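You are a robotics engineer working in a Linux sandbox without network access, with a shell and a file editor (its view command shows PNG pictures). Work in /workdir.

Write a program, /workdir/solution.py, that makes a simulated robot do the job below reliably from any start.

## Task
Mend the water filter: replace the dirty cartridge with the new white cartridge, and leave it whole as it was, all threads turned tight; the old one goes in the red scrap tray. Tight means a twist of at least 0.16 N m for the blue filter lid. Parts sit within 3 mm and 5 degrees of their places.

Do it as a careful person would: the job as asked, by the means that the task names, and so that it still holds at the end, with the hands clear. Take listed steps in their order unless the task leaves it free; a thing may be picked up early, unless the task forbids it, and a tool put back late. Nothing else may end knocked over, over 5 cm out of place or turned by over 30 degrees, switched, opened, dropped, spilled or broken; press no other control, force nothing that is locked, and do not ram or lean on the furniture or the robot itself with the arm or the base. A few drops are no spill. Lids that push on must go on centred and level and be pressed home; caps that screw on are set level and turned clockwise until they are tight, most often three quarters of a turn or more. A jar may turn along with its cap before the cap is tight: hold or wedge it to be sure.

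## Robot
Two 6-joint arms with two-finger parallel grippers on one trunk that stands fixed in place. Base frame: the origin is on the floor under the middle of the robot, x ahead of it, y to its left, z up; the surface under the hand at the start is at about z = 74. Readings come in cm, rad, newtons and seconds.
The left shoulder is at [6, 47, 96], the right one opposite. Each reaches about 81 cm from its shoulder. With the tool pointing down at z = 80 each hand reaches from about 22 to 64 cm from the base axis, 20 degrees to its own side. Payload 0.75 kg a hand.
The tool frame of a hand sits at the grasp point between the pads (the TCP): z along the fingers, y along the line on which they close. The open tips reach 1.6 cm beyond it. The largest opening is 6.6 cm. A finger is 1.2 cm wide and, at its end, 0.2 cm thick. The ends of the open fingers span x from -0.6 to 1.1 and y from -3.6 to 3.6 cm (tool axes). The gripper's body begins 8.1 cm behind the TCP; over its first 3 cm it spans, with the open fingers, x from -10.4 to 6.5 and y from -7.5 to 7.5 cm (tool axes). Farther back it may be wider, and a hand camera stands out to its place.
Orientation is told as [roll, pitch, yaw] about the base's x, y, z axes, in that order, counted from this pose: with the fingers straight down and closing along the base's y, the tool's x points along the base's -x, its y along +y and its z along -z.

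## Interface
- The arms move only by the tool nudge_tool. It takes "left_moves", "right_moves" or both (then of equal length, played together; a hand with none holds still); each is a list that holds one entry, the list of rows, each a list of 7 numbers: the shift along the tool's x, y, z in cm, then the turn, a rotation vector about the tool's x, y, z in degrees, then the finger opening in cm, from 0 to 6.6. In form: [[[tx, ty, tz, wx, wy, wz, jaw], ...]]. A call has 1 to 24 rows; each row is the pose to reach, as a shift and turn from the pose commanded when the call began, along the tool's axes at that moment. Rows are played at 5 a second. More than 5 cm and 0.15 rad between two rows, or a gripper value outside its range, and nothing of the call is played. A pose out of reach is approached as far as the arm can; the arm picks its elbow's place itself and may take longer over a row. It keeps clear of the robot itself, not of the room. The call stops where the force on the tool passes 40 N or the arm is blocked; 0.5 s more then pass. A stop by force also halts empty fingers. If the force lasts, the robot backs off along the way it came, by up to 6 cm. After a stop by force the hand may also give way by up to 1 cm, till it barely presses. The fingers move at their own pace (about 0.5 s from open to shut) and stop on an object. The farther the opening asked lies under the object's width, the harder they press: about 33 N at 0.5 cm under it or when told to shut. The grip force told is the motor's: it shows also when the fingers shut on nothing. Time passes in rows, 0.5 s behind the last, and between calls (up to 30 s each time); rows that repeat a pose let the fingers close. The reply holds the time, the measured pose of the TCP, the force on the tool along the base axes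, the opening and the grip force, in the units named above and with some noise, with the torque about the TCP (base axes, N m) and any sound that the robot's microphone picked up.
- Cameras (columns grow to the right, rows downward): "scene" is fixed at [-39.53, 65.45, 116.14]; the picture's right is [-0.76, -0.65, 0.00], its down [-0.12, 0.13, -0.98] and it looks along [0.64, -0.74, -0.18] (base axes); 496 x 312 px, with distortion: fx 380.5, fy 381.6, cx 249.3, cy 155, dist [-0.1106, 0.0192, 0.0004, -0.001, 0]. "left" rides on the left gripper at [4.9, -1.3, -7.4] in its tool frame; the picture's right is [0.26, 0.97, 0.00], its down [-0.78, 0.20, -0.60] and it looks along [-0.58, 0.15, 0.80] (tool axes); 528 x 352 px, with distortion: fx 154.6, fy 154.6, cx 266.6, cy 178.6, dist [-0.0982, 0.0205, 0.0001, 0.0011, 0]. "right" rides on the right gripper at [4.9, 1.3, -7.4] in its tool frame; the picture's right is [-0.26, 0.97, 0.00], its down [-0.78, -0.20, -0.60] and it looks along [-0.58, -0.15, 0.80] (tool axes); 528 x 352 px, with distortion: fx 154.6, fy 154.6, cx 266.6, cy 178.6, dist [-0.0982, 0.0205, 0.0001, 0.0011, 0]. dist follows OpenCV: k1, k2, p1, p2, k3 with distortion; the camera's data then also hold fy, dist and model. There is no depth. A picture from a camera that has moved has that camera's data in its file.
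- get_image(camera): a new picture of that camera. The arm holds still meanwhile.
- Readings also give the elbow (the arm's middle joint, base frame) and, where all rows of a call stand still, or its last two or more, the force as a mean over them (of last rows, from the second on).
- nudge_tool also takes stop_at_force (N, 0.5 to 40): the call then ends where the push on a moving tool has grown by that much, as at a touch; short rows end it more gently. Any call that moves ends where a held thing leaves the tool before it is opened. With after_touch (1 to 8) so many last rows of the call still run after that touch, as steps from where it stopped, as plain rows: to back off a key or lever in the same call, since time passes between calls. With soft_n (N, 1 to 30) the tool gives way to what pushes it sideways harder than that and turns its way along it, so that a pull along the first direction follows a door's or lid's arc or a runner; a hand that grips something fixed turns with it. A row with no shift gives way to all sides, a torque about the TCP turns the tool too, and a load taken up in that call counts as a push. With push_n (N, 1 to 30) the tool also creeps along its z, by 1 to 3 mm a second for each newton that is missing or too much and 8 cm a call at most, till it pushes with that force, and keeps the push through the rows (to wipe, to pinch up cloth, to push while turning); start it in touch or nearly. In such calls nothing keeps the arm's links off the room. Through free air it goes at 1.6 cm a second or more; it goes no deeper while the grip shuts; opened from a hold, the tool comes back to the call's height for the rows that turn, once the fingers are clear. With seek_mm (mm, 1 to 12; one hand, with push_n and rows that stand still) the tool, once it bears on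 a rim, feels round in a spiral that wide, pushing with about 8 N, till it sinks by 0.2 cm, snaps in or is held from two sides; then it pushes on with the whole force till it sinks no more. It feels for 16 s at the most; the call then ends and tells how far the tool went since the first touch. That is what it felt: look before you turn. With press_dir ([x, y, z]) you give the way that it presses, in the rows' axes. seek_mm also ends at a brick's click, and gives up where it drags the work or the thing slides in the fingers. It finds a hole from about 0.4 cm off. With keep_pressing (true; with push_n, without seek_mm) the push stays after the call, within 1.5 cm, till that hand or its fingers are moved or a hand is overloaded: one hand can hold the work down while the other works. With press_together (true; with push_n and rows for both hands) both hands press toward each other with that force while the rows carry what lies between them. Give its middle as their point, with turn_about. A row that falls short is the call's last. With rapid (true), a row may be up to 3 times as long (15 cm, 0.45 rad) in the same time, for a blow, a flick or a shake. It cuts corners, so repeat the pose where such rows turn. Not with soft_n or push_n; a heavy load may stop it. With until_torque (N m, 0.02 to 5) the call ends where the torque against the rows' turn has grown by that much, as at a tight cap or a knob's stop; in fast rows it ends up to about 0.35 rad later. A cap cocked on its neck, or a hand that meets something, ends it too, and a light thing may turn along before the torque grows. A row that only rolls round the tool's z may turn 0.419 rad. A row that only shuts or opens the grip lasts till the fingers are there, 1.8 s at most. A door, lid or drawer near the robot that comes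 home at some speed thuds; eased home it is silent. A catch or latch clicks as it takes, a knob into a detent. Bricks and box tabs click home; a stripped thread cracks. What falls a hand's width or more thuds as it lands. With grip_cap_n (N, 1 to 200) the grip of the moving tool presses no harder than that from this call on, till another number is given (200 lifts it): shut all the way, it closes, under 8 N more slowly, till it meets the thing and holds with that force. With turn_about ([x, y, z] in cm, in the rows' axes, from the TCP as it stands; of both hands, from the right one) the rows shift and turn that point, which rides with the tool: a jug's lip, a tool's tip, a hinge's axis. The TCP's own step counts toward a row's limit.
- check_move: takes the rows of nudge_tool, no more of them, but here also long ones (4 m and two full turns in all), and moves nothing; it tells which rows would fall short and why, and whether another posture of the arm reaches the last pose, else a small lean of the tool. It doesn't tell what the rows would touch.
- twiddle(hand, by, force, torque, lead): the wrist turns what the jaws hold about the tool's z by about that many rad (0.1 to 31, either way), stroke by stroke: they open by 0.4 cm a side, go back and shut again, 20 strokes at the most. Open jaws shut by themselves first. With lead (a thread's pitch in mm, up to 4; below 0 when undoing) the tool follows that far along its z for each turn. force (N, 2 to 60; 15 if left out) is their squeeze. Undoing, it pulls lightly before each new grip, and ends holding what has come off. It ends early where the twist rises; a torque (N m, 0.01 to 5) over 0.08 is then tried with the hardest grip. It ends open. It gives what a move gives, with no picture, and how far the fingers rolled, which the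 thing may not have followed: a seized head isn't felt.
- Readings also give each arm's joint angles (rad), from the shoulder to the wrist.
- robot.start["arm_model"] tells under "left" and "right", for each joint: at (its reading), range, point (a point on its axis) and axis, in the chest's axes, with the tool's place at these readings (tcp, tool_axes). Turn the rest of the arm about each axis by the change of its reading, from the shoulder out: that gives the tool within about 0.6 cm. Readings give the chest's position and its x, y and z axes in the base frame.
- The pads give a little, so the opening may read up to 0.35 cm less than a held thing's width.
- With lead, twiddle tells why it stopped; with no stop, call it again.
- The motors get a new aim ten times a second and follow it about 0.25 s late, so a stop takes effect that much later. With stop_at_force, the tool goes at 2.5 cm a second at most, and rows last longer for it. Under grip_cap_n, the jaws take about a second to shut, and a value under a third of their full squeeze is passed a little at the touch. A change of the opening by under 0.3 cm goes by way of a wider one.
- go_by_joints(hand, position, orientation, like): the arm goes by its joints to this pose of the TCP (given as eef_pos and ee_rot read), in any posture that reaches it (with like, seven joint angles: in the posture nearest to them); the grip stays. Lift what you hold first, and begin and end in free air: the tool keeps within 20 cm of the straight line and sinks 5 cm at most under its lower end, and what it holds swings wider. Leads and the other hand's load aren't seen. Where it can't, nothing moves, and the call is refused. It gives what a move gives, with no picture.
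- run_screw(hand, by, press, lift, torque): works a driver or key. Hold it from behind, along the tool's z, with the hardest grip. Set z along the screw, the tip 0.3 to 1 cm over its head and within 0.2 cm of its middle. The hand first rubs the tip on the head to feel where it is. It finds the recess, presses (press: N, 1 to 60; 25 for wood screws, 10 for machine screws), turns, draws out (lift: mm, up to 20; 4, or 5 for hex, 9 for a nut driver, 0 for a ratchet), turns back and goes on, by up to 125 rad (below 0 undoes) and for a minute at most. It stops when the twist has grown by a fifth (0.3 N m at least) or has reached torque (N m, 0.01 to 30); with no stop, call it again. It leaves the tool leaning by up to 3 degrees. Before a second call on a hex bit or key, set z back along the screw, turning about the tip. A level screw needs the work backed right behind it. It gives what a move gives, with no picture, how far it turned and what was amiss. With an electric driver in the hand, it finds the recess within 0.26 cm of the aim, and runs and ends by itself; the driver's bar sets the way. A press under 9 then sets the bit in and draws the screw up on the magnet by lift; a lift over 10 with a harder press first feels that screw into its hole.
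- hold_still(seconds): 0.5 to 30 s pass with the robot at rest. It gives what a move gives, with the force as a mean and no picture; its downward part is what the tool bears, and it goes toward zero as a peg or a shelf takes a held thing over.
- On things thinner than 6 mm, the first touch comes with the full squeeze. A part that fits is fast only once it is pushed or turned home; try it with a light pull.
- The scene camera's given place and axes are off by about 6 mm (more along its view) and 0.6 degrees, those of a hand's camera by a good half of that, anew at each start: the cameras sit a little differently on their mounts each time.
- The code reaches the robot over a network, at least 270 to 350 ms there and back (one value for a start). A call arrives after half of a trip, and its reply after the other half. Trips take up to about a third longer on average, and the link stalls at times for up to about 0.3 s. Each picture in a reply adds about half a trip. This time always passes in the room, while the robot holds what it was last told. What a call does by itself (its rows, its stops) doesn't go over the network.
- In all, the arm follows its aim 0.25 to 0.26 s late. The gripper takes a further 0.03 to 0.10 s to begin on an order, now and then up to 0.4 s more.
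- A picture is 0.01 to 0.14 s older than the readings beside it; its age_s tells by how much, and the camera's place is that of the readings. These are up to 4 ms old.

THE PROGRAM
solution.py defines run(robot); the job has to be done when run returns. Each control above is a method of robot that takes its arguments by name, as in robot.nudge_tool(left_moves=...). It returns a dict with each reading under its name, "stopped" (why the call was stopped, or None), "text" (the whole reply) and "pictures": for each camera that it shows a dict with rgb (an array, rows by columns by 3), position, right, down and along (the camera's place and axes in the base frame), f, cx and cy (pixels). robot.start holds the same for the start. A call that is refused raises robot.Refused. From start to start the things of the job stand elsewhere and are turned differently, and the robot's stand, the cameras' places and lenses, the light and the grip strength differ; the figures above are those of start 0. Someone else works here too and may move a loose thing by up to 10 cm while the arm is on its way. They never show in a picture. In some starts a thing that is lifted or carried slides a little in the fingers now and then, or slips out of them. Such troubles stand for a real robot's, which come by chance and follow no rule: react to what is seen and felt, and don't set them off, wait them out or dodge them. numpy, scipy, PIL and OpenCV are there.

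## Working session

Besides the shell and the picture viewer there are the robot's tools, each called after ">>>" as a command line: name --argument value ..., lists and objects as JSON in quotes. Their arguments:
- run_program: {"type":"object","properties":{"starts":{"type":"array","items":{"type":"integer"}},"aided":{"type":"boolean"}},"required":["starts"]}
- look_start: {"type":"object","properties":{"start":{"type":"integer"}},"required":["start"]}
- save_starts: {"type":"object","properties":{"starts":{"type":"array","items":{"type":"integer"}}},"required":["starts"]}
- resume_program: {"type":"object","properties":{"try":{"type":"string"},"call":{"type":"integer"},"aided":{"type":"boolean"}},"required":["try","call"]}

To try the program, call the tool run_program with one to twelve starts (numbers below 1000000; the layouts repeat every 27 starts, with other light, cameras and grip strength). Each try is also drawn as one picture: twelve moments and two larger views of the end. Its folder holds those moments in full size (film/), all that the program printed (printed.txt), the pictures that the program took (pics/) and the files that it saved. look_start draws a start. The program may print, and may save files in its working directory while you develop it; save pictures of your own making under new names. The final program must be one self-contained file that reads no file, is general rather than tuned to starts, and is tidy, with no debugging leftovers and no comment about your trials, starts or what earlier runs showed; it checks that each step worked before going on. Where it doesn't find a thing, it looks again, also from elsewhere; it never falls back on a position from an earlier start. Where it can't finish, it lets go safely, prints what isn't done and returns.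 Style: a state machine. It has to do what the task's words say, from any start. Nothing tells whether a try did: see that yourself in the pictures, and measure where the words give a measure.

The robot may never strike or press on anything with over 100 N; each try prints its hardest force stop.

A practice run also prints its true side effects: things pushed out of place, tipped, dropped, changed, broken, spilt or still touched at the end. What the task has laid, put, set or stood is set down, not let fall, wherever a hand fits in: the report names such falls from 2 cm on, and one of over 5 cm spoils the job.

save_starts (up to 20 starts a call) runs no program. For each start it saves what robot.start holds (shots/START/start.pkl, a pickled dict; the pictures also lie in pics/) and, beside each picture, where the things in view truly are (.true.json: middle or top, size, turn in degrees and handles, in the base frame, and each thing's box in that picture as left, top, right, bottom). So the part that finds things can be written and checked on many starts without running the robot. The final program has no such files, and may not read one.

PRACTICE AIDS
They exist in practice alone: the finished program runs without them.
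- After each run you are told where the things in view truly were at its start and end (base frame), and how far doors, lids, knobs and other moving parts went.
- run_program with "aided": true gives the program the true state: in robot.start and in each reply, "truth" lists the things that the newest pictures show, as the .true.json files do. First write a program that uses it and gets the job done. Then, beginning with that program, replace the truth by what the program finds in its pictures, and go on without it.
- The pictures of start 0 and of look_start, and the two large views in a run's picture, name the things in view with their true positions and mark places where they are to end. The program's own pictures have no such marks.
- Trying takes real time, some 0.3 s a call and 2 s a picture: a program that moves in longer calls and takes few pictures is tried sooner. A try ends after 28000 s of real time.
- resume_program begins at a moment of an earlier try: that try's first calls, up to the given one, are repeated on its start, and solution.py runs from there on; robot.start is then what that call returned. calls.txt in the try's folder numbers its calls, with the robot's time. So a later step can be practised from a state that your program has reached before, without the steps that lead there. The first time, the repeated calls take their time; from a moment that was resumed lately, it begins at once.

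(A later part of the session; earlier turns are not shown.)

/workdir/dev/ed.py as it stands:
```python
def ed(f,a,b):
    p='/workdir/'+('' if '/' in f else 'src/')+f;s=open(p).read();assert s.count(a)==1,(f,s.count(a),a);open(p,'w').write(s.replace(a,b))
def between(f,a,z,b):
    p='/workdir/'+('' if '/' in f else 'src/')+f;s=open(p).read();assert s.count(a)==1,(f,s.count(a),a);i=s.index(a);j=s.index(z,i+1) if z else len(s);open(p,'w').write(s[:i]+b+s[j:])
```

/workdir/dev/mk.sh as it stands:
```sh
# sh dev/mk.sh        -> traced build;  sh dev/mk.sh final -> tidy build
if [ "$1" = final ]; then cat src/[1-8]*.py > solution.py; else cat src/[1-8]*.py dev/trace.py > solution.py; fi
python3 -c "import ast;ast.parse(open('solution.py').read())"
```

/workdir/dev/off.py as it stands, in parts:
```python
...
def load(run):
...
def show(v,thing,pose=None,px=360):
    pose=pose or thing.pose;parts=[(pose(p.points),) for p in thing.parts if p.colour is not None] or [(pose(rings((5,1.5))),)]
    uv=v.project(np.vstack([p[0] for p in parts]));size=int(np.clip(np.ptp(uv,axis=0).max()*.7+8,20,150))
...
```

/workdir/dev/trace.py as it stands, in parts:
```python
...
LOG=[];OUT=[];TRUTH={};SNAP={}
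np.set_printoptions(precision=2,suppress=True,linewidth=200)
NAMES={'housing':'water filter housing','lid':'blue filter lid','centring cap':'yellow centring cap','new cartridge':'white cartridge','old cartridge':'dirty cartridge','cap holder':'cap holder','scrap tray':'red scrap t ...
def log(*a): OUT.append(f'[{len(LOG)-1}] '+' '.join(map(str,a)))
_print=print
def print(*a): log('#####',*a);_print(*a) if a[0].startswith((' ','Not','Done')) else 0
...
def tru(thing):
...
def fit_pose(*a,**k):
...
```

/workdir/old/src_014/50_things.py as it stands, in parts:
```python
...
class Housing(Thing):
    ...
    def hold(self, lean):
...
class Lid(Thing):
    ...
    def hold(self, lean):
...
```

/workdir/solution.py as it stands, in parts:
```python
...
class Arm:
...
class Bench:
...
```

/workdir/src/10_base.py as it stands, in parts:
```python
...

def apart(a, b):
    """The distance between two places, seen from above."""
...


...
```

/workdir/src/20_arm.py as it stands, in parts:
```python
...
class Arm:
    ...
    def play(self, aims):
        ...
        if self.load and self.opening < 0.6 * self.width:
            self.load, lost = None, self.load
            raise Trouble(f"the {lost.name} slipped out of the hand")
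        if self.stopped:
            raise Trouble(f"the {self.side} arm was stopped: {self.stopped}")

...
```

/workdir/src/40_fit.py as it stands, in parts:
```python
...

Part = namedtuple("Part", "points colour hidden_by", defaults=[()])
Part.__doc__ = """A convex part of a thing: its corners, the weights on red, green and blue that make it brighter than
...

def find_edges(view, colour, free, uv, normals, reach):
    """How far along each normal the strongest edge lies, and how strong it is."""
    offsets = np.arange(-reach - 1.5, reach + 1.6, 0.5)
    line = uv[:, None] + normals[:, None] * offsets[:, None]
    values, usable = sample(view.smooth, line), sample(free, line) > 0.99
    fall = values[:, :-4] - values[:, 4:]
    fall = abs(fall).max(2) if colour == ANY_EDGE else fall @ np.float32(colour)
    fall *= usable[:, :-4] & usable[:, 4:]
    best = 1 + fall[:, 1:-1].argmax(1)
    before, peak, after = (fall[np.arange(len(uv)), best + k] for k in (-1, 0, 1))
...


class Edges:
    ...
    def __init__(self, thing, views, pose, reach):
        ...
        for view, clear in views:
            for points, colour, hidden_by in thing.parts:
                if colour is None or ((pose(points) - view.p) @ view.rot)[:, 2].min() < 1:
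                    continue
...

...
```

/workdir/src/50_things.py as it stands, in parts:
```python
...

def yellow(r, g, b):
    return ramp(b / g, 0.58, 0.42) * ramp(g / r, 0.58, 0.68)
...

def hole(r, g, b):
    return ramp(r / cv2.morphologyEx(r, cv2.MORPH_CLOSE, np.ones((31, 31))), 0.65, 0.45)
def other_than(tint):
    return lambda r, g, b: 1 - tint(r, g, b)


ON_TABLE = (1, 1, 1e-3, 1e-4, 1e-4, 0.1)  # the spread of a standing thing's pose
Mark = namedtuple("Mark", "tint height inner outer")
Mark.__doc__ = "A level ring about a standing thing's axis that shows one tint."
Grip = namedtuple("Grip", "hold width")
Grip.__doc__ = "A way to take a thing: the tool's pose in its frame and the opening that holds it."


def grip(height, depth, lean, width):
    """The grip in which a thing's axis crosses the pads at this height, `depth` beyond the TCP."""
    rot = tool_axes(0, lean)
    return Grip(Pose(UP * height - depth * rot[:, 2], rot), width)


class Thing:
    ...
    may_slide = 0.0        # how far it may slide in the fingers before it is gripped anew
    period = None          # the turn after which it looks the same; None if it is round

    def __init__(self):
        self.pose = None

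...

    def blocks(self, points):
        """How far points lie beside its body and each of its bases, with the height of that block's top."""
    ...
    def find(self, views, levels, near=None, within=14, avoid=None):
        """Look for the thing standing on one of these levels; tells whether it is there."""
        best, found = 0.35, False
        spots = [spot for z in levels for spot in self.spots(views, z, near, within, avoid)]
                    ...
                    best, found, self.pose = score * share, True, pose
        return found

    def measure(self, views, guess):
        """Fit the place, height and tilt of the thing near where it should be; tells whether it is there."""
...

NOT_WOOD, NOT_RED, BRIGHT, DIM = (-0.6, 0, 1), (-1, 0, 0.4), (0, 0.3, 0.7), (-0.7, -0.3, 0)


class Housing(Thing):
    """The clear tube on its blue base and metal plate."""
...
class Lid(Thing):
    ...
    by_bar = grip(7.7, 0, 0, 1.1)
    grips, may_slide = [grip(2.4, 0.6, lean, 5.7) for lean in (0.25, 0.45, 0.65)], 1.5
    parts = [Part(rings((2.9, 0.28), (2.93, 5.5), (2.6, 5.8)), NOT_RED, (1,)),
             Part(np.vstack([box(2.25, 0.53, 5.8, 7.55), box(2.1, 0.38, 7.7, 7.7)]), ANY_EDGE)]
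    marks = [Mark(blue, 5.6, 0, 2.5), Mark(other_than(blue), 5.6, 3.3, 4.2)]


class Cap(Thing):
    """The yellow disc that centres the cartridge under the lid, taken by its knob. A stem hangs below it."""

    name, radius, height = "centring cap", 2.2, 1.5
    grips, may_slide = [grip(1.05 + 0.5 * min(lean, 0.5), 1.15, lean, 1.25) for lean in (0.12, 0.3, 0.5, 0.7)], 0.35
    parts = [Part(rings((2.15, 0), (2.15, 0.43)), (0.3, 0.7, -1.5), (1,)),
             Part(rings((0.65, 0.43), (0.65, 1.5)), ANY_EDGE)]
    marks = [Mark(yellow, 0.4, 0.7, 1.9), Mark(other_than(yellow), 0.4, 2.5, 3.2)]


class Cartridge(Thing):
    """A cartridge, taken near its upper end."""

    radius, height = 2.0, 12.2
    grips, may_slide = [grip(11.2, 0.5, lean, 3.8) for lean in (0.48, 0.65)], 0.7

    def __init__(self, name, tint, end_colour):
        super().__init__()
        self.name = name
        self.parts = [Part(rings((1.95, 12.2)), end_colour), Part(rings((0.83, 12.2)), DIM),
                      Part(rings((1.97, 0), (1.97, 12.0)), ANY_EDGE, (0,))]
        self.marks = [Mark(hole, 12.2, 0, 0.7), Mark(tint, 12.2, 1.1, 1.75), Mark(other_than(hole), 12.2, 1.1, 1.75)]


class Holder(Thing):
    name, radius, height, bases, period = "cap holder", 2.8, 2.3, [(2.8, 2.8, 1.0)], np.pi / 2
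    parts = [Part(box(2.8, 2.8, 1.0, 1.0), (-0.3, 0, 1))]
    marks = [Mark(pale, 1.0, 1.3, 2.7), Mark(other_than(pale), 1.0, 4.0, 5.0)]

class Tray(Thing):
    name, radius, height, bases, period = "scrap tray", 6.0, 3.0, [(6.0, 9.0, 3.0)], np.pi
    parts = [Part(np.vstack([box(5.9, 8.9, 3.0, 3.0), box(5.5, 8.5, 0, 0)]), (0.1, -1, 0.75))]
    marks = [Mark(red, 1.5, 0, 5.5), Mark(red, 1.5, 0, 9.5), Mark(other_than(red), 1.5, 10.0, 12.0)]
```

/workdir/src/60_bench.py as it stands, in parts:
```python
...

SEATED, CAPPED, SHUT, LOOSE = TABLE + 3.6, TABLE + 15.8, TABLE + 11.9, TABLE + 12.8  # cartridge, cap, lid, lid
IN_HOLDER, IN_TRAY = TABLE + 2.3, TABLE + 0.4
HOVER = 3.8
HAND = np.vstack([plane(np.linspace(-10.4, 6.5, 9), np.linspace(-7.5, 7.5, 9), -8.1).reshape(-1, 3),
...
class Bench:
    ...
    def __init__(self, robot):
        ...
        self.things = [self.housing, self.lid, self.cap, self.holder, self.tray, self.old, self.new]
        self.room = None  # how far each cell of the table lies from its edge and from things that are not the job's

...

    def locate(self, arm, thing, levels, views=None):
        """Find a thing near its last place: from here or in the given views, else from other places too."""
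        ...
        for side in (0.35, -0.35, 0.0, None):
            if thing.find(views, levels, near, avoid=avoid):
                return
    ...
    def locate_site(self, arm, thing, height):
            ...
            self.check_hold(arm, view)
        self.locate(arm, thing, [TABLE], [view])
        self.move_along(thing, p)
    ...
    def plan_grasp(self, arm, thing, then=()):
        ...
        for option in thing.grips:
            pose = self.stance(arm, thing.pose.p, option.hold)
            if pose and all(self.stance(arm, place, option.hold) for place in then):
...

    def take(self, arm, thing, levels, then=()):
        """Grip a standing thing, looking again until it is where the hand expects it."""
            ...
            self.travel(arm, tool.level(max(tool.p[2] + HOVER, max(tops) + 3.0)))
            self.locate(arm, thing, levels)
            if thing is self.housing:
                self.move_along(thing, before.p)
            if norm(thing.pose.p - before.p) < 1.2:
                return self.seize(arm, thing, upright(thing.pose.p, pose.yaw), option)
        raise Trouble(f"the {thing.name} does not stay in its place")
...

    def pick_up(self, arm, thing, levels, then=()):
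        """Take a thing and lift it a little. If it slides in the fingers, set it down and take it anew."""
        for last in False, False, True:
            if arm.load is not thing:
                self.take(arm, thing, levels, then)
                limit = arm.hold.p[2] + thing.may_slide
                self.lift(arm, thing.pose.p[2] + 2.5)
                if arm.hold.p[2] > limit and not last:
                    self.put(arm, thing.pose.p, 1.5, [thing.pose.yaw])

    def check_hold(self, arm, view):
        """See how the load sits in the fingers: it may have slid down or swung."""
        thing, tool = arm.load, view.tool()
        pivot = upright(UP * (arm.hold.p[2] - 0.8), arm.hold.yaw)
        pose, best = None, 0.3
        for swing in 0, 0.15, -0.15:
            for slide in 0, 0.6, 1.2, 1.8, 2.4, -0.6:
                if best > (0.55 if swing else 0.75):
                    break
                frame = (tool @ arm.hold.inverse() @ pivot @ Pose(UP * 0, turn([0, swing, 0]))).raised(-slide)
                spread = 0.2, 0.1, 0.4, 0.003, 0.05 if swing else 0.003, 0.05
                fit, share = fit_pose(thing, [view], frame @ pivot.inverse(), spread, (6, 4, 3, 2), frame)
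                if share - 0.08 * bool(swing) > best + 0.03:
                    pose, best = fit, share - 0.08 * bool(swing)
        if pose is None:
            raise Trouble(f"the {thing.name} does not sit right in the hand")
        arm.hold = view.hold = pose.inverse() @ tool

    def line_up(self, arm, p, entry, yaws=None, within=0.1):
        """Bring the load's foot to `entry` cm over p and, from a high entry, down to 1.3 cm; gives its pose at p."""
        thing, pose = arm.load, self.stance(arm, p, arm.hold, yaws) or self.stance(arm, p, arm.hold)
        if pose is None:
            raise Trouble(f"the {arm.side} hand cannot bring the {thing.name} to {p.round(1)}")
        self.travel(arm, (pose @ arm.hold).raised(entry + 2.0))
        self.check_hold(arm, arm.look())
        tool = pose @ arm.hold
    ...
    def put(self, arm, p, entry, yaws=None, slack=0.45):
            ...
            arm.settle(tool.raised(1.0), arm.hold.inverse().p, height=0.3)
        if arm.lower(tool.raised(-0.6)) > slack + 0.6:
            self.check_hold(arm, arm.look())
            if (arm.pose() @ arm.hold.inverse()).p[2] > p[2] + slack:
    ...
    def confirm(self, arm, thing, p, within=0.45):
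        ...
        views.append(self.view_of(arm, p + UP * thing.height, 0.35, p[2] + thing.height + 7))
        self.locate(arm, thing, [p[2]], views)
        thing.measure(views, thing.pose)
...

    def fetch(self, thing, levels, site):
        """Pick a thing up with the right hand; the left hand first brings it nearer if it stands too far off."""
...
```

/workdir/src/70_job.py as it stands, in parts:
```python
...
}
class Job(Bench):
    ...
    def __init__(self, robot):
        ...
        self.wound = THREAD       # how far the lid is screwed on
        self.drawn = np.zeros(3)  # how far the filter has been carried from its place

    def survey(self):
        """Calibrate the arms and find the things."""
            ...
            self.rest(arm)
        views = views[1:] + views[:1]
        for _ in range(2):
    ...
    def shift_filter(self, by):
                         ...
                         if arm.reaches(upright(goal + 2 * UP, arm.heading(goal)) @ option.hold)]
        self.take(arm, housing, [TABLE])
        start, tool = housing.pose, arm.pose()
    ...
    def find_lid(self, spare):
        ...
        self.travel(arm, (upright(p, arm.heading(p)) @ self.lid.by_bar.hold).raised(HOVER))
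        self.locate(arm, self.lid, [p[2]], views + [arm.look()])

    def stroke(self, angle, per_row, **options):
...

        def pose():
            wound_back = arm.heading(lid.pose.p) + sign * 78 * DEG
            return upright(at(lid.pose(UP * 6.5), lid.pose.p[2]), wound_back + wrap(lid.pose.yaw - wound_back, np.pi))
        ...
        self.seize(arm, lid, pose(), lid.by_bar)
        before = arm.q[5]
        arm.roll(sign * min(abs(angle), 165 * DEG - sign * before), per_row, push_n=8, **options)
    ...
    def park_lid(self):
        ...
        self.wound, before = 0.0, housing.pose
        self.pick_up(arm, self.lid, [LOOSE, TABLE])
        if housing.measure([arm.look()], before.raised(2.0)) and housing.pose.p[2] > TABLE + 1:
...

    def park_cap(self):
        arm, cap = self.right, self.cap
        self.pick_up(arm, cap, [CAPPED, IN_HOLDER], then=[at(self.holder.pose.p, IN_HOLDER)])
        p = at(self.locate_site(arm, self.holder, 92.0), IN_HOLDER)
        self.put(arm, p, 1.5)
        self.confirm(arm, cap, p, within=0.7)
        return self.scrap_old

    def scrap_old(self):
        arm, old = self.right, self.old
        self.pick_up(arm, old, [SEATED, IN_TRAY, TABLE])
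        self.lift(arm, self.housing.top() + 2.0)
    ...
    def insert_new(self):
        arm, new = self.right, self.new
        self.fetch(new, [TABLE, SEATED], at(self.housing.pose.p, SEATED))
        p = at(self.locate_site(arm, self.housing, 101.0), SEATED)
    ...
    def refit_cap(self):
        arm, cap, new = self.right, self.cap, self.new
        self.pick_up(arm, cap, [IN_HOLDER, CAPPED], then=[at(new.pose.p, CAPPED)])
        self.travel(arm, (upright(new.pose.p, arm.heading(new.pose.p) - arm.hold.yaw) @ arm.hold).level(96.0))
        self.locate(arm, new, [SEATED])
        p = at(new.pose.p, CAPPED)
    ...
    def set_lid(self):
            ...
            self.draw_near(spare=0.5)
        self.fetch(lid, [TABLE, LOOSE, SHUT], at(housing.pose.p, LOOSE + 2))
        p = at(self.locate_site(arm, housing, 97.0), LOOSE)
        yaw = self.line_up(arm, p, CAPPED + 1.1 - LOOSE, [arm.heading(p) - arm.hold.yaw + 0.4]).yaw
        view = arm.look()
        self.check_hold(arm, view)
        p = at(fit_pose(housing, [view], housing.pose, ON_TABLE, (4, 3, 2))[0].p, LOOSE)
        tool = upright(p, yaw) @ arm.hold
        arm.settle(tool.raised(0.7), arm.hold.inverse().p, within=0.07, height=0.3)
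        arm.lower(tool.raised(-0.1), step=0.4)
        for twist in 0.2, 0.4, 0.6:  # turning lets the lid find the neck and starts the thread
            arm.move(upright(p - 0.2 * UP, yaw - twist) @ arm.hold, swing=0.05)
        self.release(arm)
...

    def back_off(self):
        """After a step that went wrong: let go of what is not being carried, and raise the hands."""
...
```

View /workdir/view/a.png

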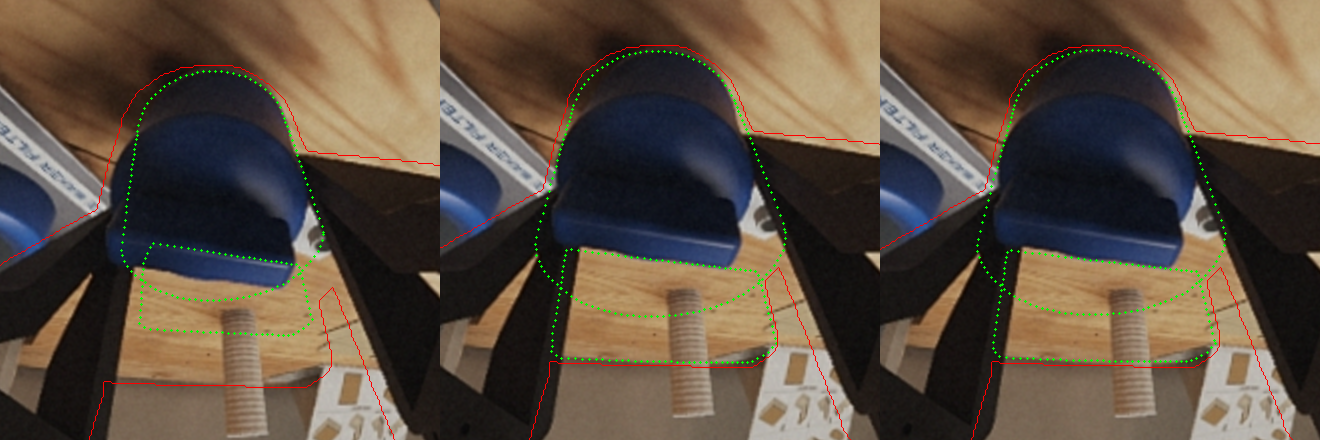

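```bash
cd /workdir && python3 - <<'E'
exec(open('dev/ed.py').read())
between('40_fit.py','Part = namedtuple','    offsets = np.arange','''Part = namedtuple("Part", "points contrast hidden_by", defaults=[()])
Part.__doc__ = """A convex part of a thing: its corners, how the colours inside and outside tell its edge (None if it
only hides other parts), and the parts that may hide its outline."""
CONTRAST = 7


def find_edges(view, contrast, free, uv, normals, reach):
    """How far along each normal the strongest edge lies, and how strong it is."""
''')
between('40_fit.py','    fall = values[:, :-4] - values[:, 4:]','    best = 1 +','''    fall = contrast(values[:, :-4], values[:, 4:]) * (usable[:, :-4] & usable[:, 4:])
''')
ed('40_fit.py','for points, colour, hidden_by in','for points, contrast, hidden_by in')
ed('40_fit.py','if colour is None or','if contrast is None or')
ed('40_fit.py','find_edges(view, colour, free, uv, normals, reach)\n','find_edges(view, contrast, free, uv, normals, reach)\n')
ed('50_things.py','''NOT_WOOD, NOT_RED, BRIGHT, DIM = (-0.6, 0, 1), (-1, 0, 0.4), (0, 0.3, 0.7), (-0.7, -0.3, 0)


''','')
ed('50_things.py','''    return lambda r, g, b: 1 - tint(r, g, b)

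''','''    return lambda r, g, b: 1 - tint(r, g, b)


def more(*weights):
    """The contrast of an edge inside which this blend of red, green and blue is stronger."""
    return lambda inside, outside: (inside - outside) @ np.float32(weights)


def any_edge(inside, outside):
    return abs(inside - outside).max(2)


def navy_edge(inside, outside):
    return any_edge(inside, outside) * navy(*cv2.split(inside))

''')
ed('50_things.py','''def yellow(r, g, b):''','''def navy(r, g, b):
    return ramp(r - b, 30, 12) * ramp(r, 120, 90)


def yellow(r, g, b):''')
ed('50_things.py','ON_TABLE = (1, 1,','NOT_WOOD, NOT_RED, BRIGHT, DIM = more(-0.6, 0, 1), more(-1, 0, 0.4), more(0, 0.3, 0.7), more(-0.7, -0.3, 0)\nON_TABLE = (1, 1,')
ed('50_things.py','7.7, 7.7)]), ANY_EDGE)','7.7, 7.7)]), navy_edge)')
ed('50_things.py','(0.3, 0.7, -1.5)','more(0.3, 0.7, -1.5)')
ed('50_things.py','(-0.3, 0, 1))','more(-0.3, 0, 1))')
ed('50_things.py','(0.1, -1, 0.75))','more(0.1, -1, 0.75))')
between('70_job.py','        def pose():\n            wound_back','        before = arm.q[5]','''        def pose(about):
            return upright(at(lid.pose(UP * 6.5), lid.pose.p[2]), about + wrap(lid.pose.yaw - about, np.pi))

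        wound_back = pose(arm.heading(lid.pose.p) + sign * 78 * DEG)
        if arm.load:
            self.release(arm, rise=2.0)
            arm.move((wound_back @ lid.by_bar.hold).raised(2.2), swing=0.14)
        else:
            self.travel(arm, (wound_back @ lid.by_bar.hold).raised(HOVER))
        if not lid.measure([arm.look()], wound_back):
            raise Trouble("the lid is not where the hand expects it")
        self.seize(arm, lid, pose(wound_back.yaw), lid.by_bar)
''')
ed('70_job.py','''        wound_back = pose(arm.heading(lid.pose.p) + sign * 78 * DEG)
        if arm.load:
            self.release(arm, rise=2.0)
            arm.move((wound_back @ lid.by_bar.hold).raised(2.2), swing=0.14)
        else:
''','''        held = arm.load is lid
        if held:
            self.release(arm, rise=2.0)
        wound_back = pose(arm.heading(lid.pose.p) + sign * 78 * DEG)
        if held:
            arm.move((wound_back @ lid.by_bar.hold).raised(2.2), swing=0.14)
        else:
''')
E
sed -i 's/ANY_EDGE/any_edge/g' src/*.py; sed -i 's/p\.colour/p.contrast/' dev/off.py
export OMP_NUM_THREADS=1 OPENBLAS_NUM_THREADS=1; for n in lid; do python3 dev/holdeval.py $n 8; done; python3 - <<'E'
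exec(open('/workdir/dev/off.py').read())
L=pickle.load(open('/workdir/dev/holds.pkl','rb'))[0];A=Arm(types.SimpleNamespace(start=L['start']),'right');print(A.chain.limits.T,A.chain.axes,A.chain.zero)
E
```

```text
258 fail 0 x y z dtilt dlean: mean [-0.03  0.06  0.02 -0.01  0.3 ] sd [0.12 0.12 0.1  0.98 0.52] 42s
('016_start44', 109) [ 0.16  0.15 -0.31 -2.86  0.09  4.    0.42]
('019_start41', 133) [ -0.32  -0.09  -0.27 -12.38   0.1   17.     2.64]
('019_start52', 129) [-0.5  -0.04  0.08  0.24  0.25  2.    0.08]
[[-3.05 -1.82  0.03 -3.05 -1.83 -3.05]
 [ 3.05  1.22  3.11  3.05  2.2   3.05]] [[ 0.    0.    1.  ]
 [-0.76  0.65  0.  ]
 [-0.76  0.65  0.  ]
 [ 0.63  0.73  0.28]
 [-0.76  0.65  0.  ]
 [-0.01 -0.01 -1.  ]] [0.86 0.   1.28 0.   1.87 0.86]
```

```bash
cd /workdir && python3 - <<'E'
exec(open('dev/ed.py').read())
between('60_bench.py','    def check_hold','    def line_up','''    def check_hold(self, arm, view):
        """See how the load sits in the fingers: it may have slid down and swung."""
        thing, tool = arm.load, view.tool()
        before = tool @ arm.hold.inverse()

        def fit(guess, swing):
            pivot = upright(UP * (guess.inverse()(tool.p)[2] - 0.8), arm.hold.yaw)
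            frame = guess @ pivot @ tipped(swing)
            spread = 0.2, 0.1, 0.4, 0.003, 0.06 if swing else 0.003, 0.05
            return fit_pose(thing, [view], frame @ pivot.inverse(), spread, (6, 4, 3, 2), frame)

        def better(first, second):
            return second if second[1] > first[1] + 0.04 else first

        pose, share = fit(before, 0)
        for slide in 0.6, 1.2, 1.8, 2.4, -0.6:
            if share < 0.75:
                pose, share = better((pose, share), fit(before.raised(-slide), 0))
        if share < 0.5 or norm(pose.p - before.p) > 0.8:
            pose, share = reduce(better, [fit(pose, swing) for swing in (0.08, -0.08, 0.22, -0.22)], (pose, share))
        if share < 0.35:
            raise Trouble(f"the {thing.name} does not sit right in the hand")
        arm.hold = view.hold = pose.inverse() @ tool

''')
ed('10_base.py','''def apart(a, b):''','''def tipped(angle):
    return Pose(np.zeros(3), turn([0, angle, 0]))


def apart(a, b):''')
ed('10_base.py','namedtuple\n','namedtuple\nfrom functools import reduce\n')
E
export OMP_NUM_THREADS=1 OPENBLAS_NUM_THREADS=1; for n in lid cap old new; do python3 dev/holdeval.py $n 4; done
```

```text
258 fail 0 x y z dtilt dlean: mean [-0.03  0.06  0.02  0.06  0.37] sd [0.12 0.12 0.1  1.04 0.68] 36s
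('016_start41', 122) [ 0.12  0.16 -0.09  3.49  4.37  1.    1.31]
('016_start41', 124) [ 0.1   0.17 -0.08  3.47  4.36  1.    1.32]
('016_start41', 126) [ 0.09  0.21 -0.1   3.19  4.35  1.    1.34]
('016_start44', 109) [ 0.16  0.15 -0.31 -2.86  0.08  4.    0.42]
193 fail 0 x y z dtilt dlean: mean [ 0.04  0.08 -0.02 -0.23 -0.01] sd [0.15 0.11 0.13 0.69 0.02] 4s
('016_start40', 252) [ 0.09  0.17  0.21 -2.72 -0.02  3.    0.03]
('019_start34', 315) [ 0.01 -0.05 -0.42 -0.11 -0.02  1.   -0.06]
('022_start55', 230) [ 0.58  0.02 -0.06 -0.29  0.    1.   -0.06]
('022_start55', 232) [ 0.54 -0.02 -0.07  0.48  0.    0.    0.01]
136 fail 0 x y z dtilt dlean: mean [ 0.14  0.03  0.01 -0.43 -0.21] sd [0.13 0.11 0.11 0.63 0.38] 7s
('019_start48', 191) [ 0.22 -0.09  0.37 -0.16 -0.65  2.    0.23]
('022_start55', 165) [ 0.52 -0.23  0.05 -1.04 -0.21  2.    0.06]
('022_start55', 168) [ 0.56 -0.18 -0.01 -0.66 -0.09  1.    0.12]
130 fail 0 x y z dtilt dlean: mean [ 0.08  0.03  0.07 -0.09  0.1 ] sd [0.12 0.1  0.13 0.43 0.19] 5s
('016_start40', 214) [ 0.19 -0.06  0.36 -0.16 -0.05  1.    0.1 ]
('016_start50', 261) [-0.52  0.29  0.33 -0.63 -0.02  1.   -0.02]
```

```bash
cd /workdir && cat runs/019*/dev.txt runs/022*/dev.txt | grep -B1 "release" | grep "lower" | python3 -c "
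import sys,re,collections,numpy as np
D=collections.defaultdict(list)
for l in sys.stdin:
    m=re.search(r'gap (\S+) .*Fz(\S+) .*j[\d.]+ (\w+)\[\S+ \S+ ([\d.]+)',l)
    if m: D[m.group(3),round(float(m.group(4)))].append((float(m.group(1)),float(m.group(2))))
for k,v in D.items(): v=np.array(v);print(k,len(v),np.percentile(v[:,0],[0,10,50,90,100]).round(2),np.percentile(v[:,1],[0,10,50,100]))
"
```

```text
('lid', 78) 20 [0.43 0.53 0.58 0.66 0.7 ] [ 8.   9.8 14.  20. ]
('cen', 77) 20 [0.34 0.46 0.59 0.69 0.79] [ 8.  8. 11. 15.]
('old', 84) 3 [0.53 0.54 0.59 0.67 0.69] [ 9.   9.2 10.  11. ]
('old', 80) 20 [0.44 0.46 0.52 0.59 0.63] [ 8.  9. 13. 15.]
('new', 80) 8 [0.43 0.48 0.58 0.71 0.77] [ 8.   9.4 11.  12. ]
('new', 84) 21 [0.48 0.51 0.58 0.68 0.8 ] [ 8.  8. 11. 20.]
('cen', 90) 20 [0.39 0.46 0.55 0.69 0.73] [ 8.   9.9 13.5 20. ]
('lid', 91) 12 [0.09 0.1  0.23 0.32 0.33] [ 8.   9.1 11.  13. ]
```

```bash
cd /workdir && python3 - <<'E'
exec(open('dev/ed.py').read())
T='50_things.py';B='60_bench.py';J='70_job.py'
ed(B,'''SEATED, CAPPED, SHUT, LOOSE = TABLE + 3.6, TABLE + 15.8, TABLE + 11.9, TABLE + 12.8  # cartridge, cap, lid, lid
IN_HOLDER, IN_TRAY = TABLE + 2.3, TABLE + 0.4
''','')
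ed(T,'NOT_WOOD, NOT_RED, BRIGHT, DIM = more','''SEATED, CAPPED, SHUT, LOOSE = TABLE + 3.6, TABLE + 15.8, TABLE + 11.9, TABLE + 12.8  # cartridge, cap, lid, lid
IN_HOLDER, ON_STEM, IN_TRAY = TABLE + 2.3, TABLE + 0.9, TABLE + 0.4
NOT_WOOD, NOT_RED, BRIGHT, DIM = more''')
ed(T,'''    period = None          # the turn after which it looks the same; None if it is round
''','''    period = None          # the turn after which it looks the same; None if it is round
    levels = [TABLE]       # the heights at which it may stand
    fallen = None          # the same thing lying on its side
''')
ed(T,'''    def blocks(self, points):''','''    def level(self):
        return min(self.levels, key=lambda z: abs(z - self.pose.p[2]))

    def grip_yaws(self):
        """The yaws of its frame at which its grips fit; None if they fit all round."""
        return None

    def blocks(self, points):''')
ed(T,'''tells whether it is there."""
        best, found = 0.35, False''','''tells how well it shows, 0 if it is not there."""
        best, found = 0.35, False''')
ed(T,'''        return found

''','''        return best * found

''')
ed(T,'''class Housing(Thing):''','''class Fallen(Thing):
    """A thing that lies on its side. `lie` is its pose in a frame on the table under its middle."""

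    def __init__(self, thing, lie, parts, marks, grips, period=2 * np.pi):
        super().__init__()
        self.name, self.lie, self.marks, self.period = "fallen " + thing.name, lie, marks, period
        self.parts = [part._replace(points=lie(part.points)) for part in parts]
        self.grips = [option._replace(hold=lie @ option.hold) for option in grips]
        self.radius, _, self.height = np.vstack([abs(part.points) for part in self.parts]).max(0)

    def grip_yaws(self):
        return self.pose.yaw + np.arange(0, 2 * np.pi, self.period)


class Housing(Thing):''')
ed(T,'''Mark(other_than(blue), 5.6, 3.3, 4.2)]
''','''Mark(other_than(blue), 5.6, 3.3, 4.2)]
    levels = [LOOSE, SHUT, TABLE]

    def __init__(self):
        super().__init__()
        self.fallen = Fallen(self, Pose([-3.0, 0, 2.9]) @ tipped(np.pi / 2), self.parts,
                             [Mark(blue, 3.5, 0, 2.5), Mark(other_than(blue), 3.5, 5.0, 6.0)],
                             [grip(3.0, 0.4, lean, 5.7) for lean in (0.7, 0.9, 1.1)])
''')
ed(T,'''Mark(other_than(yellow), 0.4, 2.5, 3.2)]
''','''Mark(other_than(yellow), 0.4, 2.5, 3.2)]
    levels = [CAPPED, IN_HOLDER, ON_STEM]

    def __init__(self):
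        super().__init__()
        self.fallen = Fallen(self, Pose([0, 0, 1.14]) @ tipped(0.56), self.parts,
                             [mark._replace(height=1.5) for mark in self.marks], self.grips)
''')
ed(T,'''for lean in (0.48, 0.65)], 0.7
''','''for lean in (0.48, 0.65)], 0.7
    levels = [SEATED, TABLE]
''')
ed(T,'''Mark(other_than(hole), 12.2, 1.1, 1.75)]
''','''Mark(other_than(hole), 12.2, 1.1, 1.75)]
        self.fallen = Fallen(self, Pose([-6.1, 0, 1.95]) @ tipped(np.pi / 2),
                             [Part(rings((1.95, 0), (1.95, 12.2)), side_contrast)],
                             [Mark(side_tint, 2.5, 0, 1.6), Mark(side_tint, 2.5, 0, 6.0),
                              Mark(other_than(side_tint), 2.5, 3.5, 8.0)],
                             [grip(10.4, 0.6, lean, 3.8) for lean in (0.95, 1.15, 1.35)], np.pi)
''')
ed(T,'def __init__(self, name, tint, end_colour):','def __init__(self, name, tint, contrast, side_tint, side_contrast):')
ed(T,'12.2)), end_colour)','12.2)), contrast)')
ed(T,'''def hole(r, g, b):''','''def dark_brown(r, g, b):
    return brown(r, g, b) * ramp(r, 150, 115)


def hole(r, g, b):''')
ed(B,'''        self.old, self.new = Cartridge("old cartridge", brown, any_edge), Cartridge("new cartridge", pale, BRIGHT)
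''','''        self.old = Cartridge("old cartridge", brown, any_edge, dark_brown, DIM)
        self.new = Cartridge("new cartridge", pale, BRIGHT, pale, NOT_WOOD)
''')
ed(B,'''        self.room = None  # how far''','''        self.last = None  # the thing that a hand went for last
        self.room = None  # how far''')
ed(B,'''    def locate(self, arm, thing, levels, views=None):''','''    def locate(self, arm, thing, views=None, z=None):''')
ed(B,'thing.find(views, levels, near, avoid=avoid)','thing.find(views, [z or thing.level()], near, avoid=avoid)')
ed(B,'self.locate(arm, thing, [TABLE], [view])','self.locate(arm, thing, [view])')
ed(B,'pose = self.stance(arm, thing.pose.p, option.hold)','pose = self.stance(arm, thing.pose.p, option.hold, thing.grip_yaws())')
ed(B,'def take(self, arm, thing, levels, then=()):','def take(self, arm, thing, then=()):')
ed(B,'self.locate(arm, thing, levels)','self.locate(arm, thing)')
ed(B,'''            if norm(thing.pose.p - before.p) < 1.2:
''','''            turned = thing.grip_yaws() is not None and abs(wrap(thing.pose.yaw - before.yaw, thing.period)) > 0.1
            if norm(thing.pose.p - before.p) < 1.2 and not turned:
''')
ed(B,'''def pick_up(self, arm, thing, levels, then=()):''','''def pick_up(self, arm, thing, then=()):''')
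ed(B,'''        for last in False, False, True:
''','''        self.last = thing
        for final in False, False, True:
''')
ed(B,'limit and not last','limit and not final')
ed(B,'self.take(arm, thing, levels, then)','self.take(arm, thing, then)')
ed(B,'''        if arm.lower(tool.raised(-0.6)) > slack + 0.6:
''','''        gap = arm.lower(tool.raised(-0.6 - slack / 2))
        if gap < 0.12:
            raise Trouble(f"nothing bears the {arm.load.name}")
        if gap > 0.6 + 1.5 * slack:
''')
ed(B,'self.locate(arm, thing, [p[2]], views)','self.locate(arm, thing, views, p[2])')
between(B,'    def fetch(self','','''    def fetch(self, thing, site):
        """Pick a thing up with the right hand; the left hand first brings it nearer if it stands too far off."""
        if self.right.load is thing:
            return
        if self.left.load or not self.plan_grasp(self.right, thing, then=[site]):
            self.pick_up(self.left, thing)
            self.stand_aside(self.left, easy=65)
        self.pick_up(self.right, thing, then=[site])

    def stand_up(self, thing):
        """Take a thing that lies on its side and set it upright."""
        arm = self.right if self.plan_grasp(self.right, thing.fallen) else self.left
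        self.take(arm, thing.fallen)
        arm.load, arm.hold = thing, thing.fallen.lie.inverse() @ arm.hold
        self.lift(arm, TABLE + 4.0)
        if thing is self.cap:
            self.holster_cap(arm)
        else:
            self.stand_aside(arm, easy=60)

    def holster_cap(self, arm):
        p = at(self.locate_site(arm, self.holder, 92.0), IN_HOLDER)
        self.put(arm, p, 1.5)
        self.confirm(arm, self.cap, p, within=0.7)


''')
between(J,'    def survey(self):','        views = views[1:] + views[:1]','''    def scan(self, shift=0.0):
        """Take pictures all over the table."""
        views = []
        for arm in self.left, self.right:
            views.append(arm.look())
            for *p, yaw, lean in SURVEY[arm.side]:
                arm.move(Pose(np.add(p, shift), tool_axes(yaw, lean)))
                views.append(arm.look())
            self.rest(arm)
        return views

    def survey(self):
        """Calibrate the arms and find the things."""
        views = self.scan(shift=2.0 if self.table.views else 0.0)
''')
ed(J,'self.take(arm, housing, [TABLE])','self.take(arm, housing)')
ed(J,'self.locate(arm, self.lid, [p[2]], views + [arm.look()])','self.locate(arm, self.lid, views + [arm.look()], p[2])')
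ed(J,'self.pick_up(arm, self.lid, [LOOSE, TABLE])','self.pick_up(arm, self.lid)')
between(J,'    def park_cap(self):','        return self.scrap_old','''    def park_cap(self):
        self.pick_up(self.right, self.cap, then=[at(self.holder.pose.p, IN_HOLDER)])
        self.holster_cap(self.right)
''')
ed(J,'self.pick_up(arm, old, [SEATED, IN_TRAY, TABLE])','self.pick_up(arm, old)')
ed(J,'self.fetch(new, [TABLE, SEATED], at','self.fetch(new, at')
ed(J,'self.pick_up(arm, cap, [IN_HOLDER, CAPPED], then','self.pick_up(arm, cap, then')
ed(J,'self.locate(arm, new, [SEATED])','self.locate(arm, new)')
ed(J,'self.fetch(lid, [TABLE, LOOSE, SHUT], at','self.fetch(lid, at')
ed(J,'''        view = arm.look()
        self.check_hold(arm, view)
''','''        view = arm.look()
        self.check_hold(arm, view)
        if arm.hold.p[2] > lid.grips[0].hold.p[2] + lid.may_slide:
            self.lift(arm, CAPPED + 4.0)
            self.stand_aside(arm, easy=56)
            return self.set_lid
''')
ed(J,'''        p = at(fit_pose(housing, [view], housing.pose, ON_TABLE, (4, 3, 2))[0].p, LOOSE)
        tool = upright(p, yaw) @ arm.hold
''','''        p = at(fit_pose(housing, [view], housing.pose, ON_TABLE, (4, 3, 2))[0].p, LOOSE)
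        outward = turn(UP * arm.heading(p))[:, 0]  # the way that the soft arm yields when it bears down
        tool = upright(p - 0.06 * outward, yaw) @ arm.hold
''')
ed(J,'upright(p - 0.2 * UP, yaw - twist)','upright(p - 0.15 * outward - 0.2 * UP, yaw - twist)')
ed(T,'(0.25, 0.45, 0.65)], 1.5','(0.25, 0.45, 0.65)], 1.0')
between(J,'    def back_off(self):','','''    def recover(self):
        """After a step that went wrong: raise the hands, see where things are now and right what has fallen over."""
        for arm in self.arms:
            if arm.load is self.lid and arm.width < 2:
                self.release(arm)
            if not arm.load and arm.opening < 3:
                arm.grip(3.0)
            arm.rise(min(arm.pose().p[2] + 12, 101.0) if arm.load else 101.0)
        thing = self.last
        if self.right.load or self.left.load or not thing:
            return self.interrupted
        self.rest(self.right)
        views = self.scan()
        for site in self.housing, self.holder, self.tray:
            before = site.pose.p
            site.find(views, [TABLE], before, avoid=self.housing if site is self.holder else None)
            self.move_along(site, before)
        if thing.find(views, thing.levels, thing.pose.p, 30) < thing.fallen.find(views, [TABLE], thing.pose.p, 30):
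            thing.pose = thing.fallen.pose
            if thing is self.old and self.tray.gap(thing.pose.p) == 0:
                return self.insert_new
            self.stand_up(thing)
        return self.interrupted


def run(robot):
    job = Job(robot)
    state, visits = job.survey, Counter()
    while state:
        visits[state] += 1
        if visits[state] > (12 if state == job.recover else 5):
            print(f"Not done: the step {job.interrupted.__name__} and those after it.")
            state = None if job.interrupted == job.withdraw else job.withdraw
            continue
        print(state.__name__)
        if state != job.recover:
            job.interrupted = state
        try:
            state = state()
        except (Trouble, robot.Refused) as trouble:
            print(f"  {trouble}")
            state = job.recover
''')
ed(J,'''        self.drawn = np.zeros(3)  # how''','''        self.interrupted = None   # the state to go back to after a recovery
        self.drawn = np.zeros(3)  # how''')
ed('20_arm.py','''            self.load, lost = None, self.load
''','''            self.load, lost = None, self.load
            lost.pose = upright(at(self.pose().p, lost.level()))
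''')
E
sh dev/mk.sh; grep -E "#####|check_hold" runs/022_start57/dev.txt | cut -c1-62 | sed 's/  */ /g' | tr '\n' ';'
```

```text
[0] ##### survey;[29] ##### unscrew;[84] ##### park_lid;[94] check_hold lid [ 31.4 -19.6 88.96] y121 t2.6 | err [ 0;[97] check_hold lid [ 31.41 -19.65 93.82] y120 t3.7 | err [ 0;[100] check_hold lid [ 45.31 -21.75 77.22] y147 t2.0 | err [ ;[109] ##### park_cap;[119] check_hold centring cap [ 31.54 -19.41 91.95] y1 t0.2 |;[122] check_hold centring cap [30.61 -5.59 90.07] y15 t0.2 | e;[125] check_hold centring cap [30.54 -2.89 79.84] y-5 t0.4 | e;[137] ##### scrap_old;[149] check_hold old cartridge [ 31.54 -19.5 79.78] y-2 t0.3;[151] check_hold old cartridge [ 31.46 -19.48 88.96] y-2 t0.7;[155] check_hold old cartridge [ 35.49 -27.44 88.44] y-32 t0.;[159] check_hold old cartridge [ 38.96 -37. 77.36] y-32 t0.;[166] ##### insert_new;[177] check_hold new cartridge [37.93 2.86 76.58] y-16 t1.1 |;[180] check_hold new cartridge [ 28.43 -16.59 90.7 ] y-26 t3.;[183] check_hold new cartridge [ 31.91 -19.26 90.03] y-26 t0.;[199] ##### refit_cap;[212] check_hold centring cap [30.2 -3.38 78.33] y-1 t0.4 | e;[217] check_hold centring cap [ 31.74 -19.43 93.91] y-35 t0.1;[226] ##### set_lid;[243] check_hold lid [ 45.09 -21.7 76.27] y146 t2.1 | err [ ;[246] check_hold lid [ 31.85 -29.08 94.44] y120 t1.6 | err [ ;[249] check_hold lid [ 31.91 -19.11 93.19] y143 t1.4 | err [ ;[256] check_hold lid [ 31.65 -19.23 87.88] y143 t1.0 | err [ ;[267] ##### tighten;[330] ##### put_back;[330] ##### withdraw;
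```

```bash
cd /workdir && cat > dev/drop.py <<'E'

# ---- dev: fake slips
_lu=Bench.line_up;DROPS=[];DONE=set()
def lu(s,arm,p,*a,**k):
    if not DROPS: DROPS.append(np.random.default_rng(int(abs(sum(LOG[0][2]['right_eef_pos']))*100)+SEED))
    rng=DROPS[0];key=s.interrupted.__name__
    if key not in DONE and key in WHICH and rng.random()<WHICH[key]:
        DONE.add(key);t=arm.load
        for _ in range(300):
            q=arm.pose().p+(p-arm.pose().p)*rng.random()+np.r_[rng.normal(size=2)*(2+_/30),0]
            if apart(q,s.housing.pose.p)>NEAR and 28<apart(q,arm.shoulder)<58 and q[0]>30 and all(apart(q,o.pose.p)>6 for o in s.standing() if o is not s.tray): break
        s.travel(arm,(upright(q,arm.heading(q)-arm.hold.yaw)@arm.hold).level(min(arm.pose().p[2],74+arm.hold.p[2]+rng.uniform(6,15))))
        arm.jaw=min(arm.width+.8,6.6);arm.send([[0,rng.normal()*.8,0,0,0,0]]);arm.grip(0);log('DROPPED',tru(t))
        arm.move(arm.pose().raised(.5))
    DONE.add(key)
    return _lu(s,arm,p,*a,**k)
Bench.line_up=lu
E
python3 - <<'E'
exec(open('/workdir/dev/ed.py').read())
for f in 'dev/trace.py','dev/off.py':
    ed(f,"'scrap tray':'red scrap tray'}\n","'scrap tray':'red scrap tray'}\n"+("NAMES.update({'fallen '+k:v for k,v in NAMES.items()})\n" if 'trace' in f else ''))
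E
sh dev/mk.sh; cat dev/drop.py >> solution.py; echo "SEED=0;NEAR=11;WHICH=dict(park_cap=.5,scrap_old=.5,insert_new=.7,refit_cap=.5,set_lid=1)" >> solution.py
```

```text
(no output)
```

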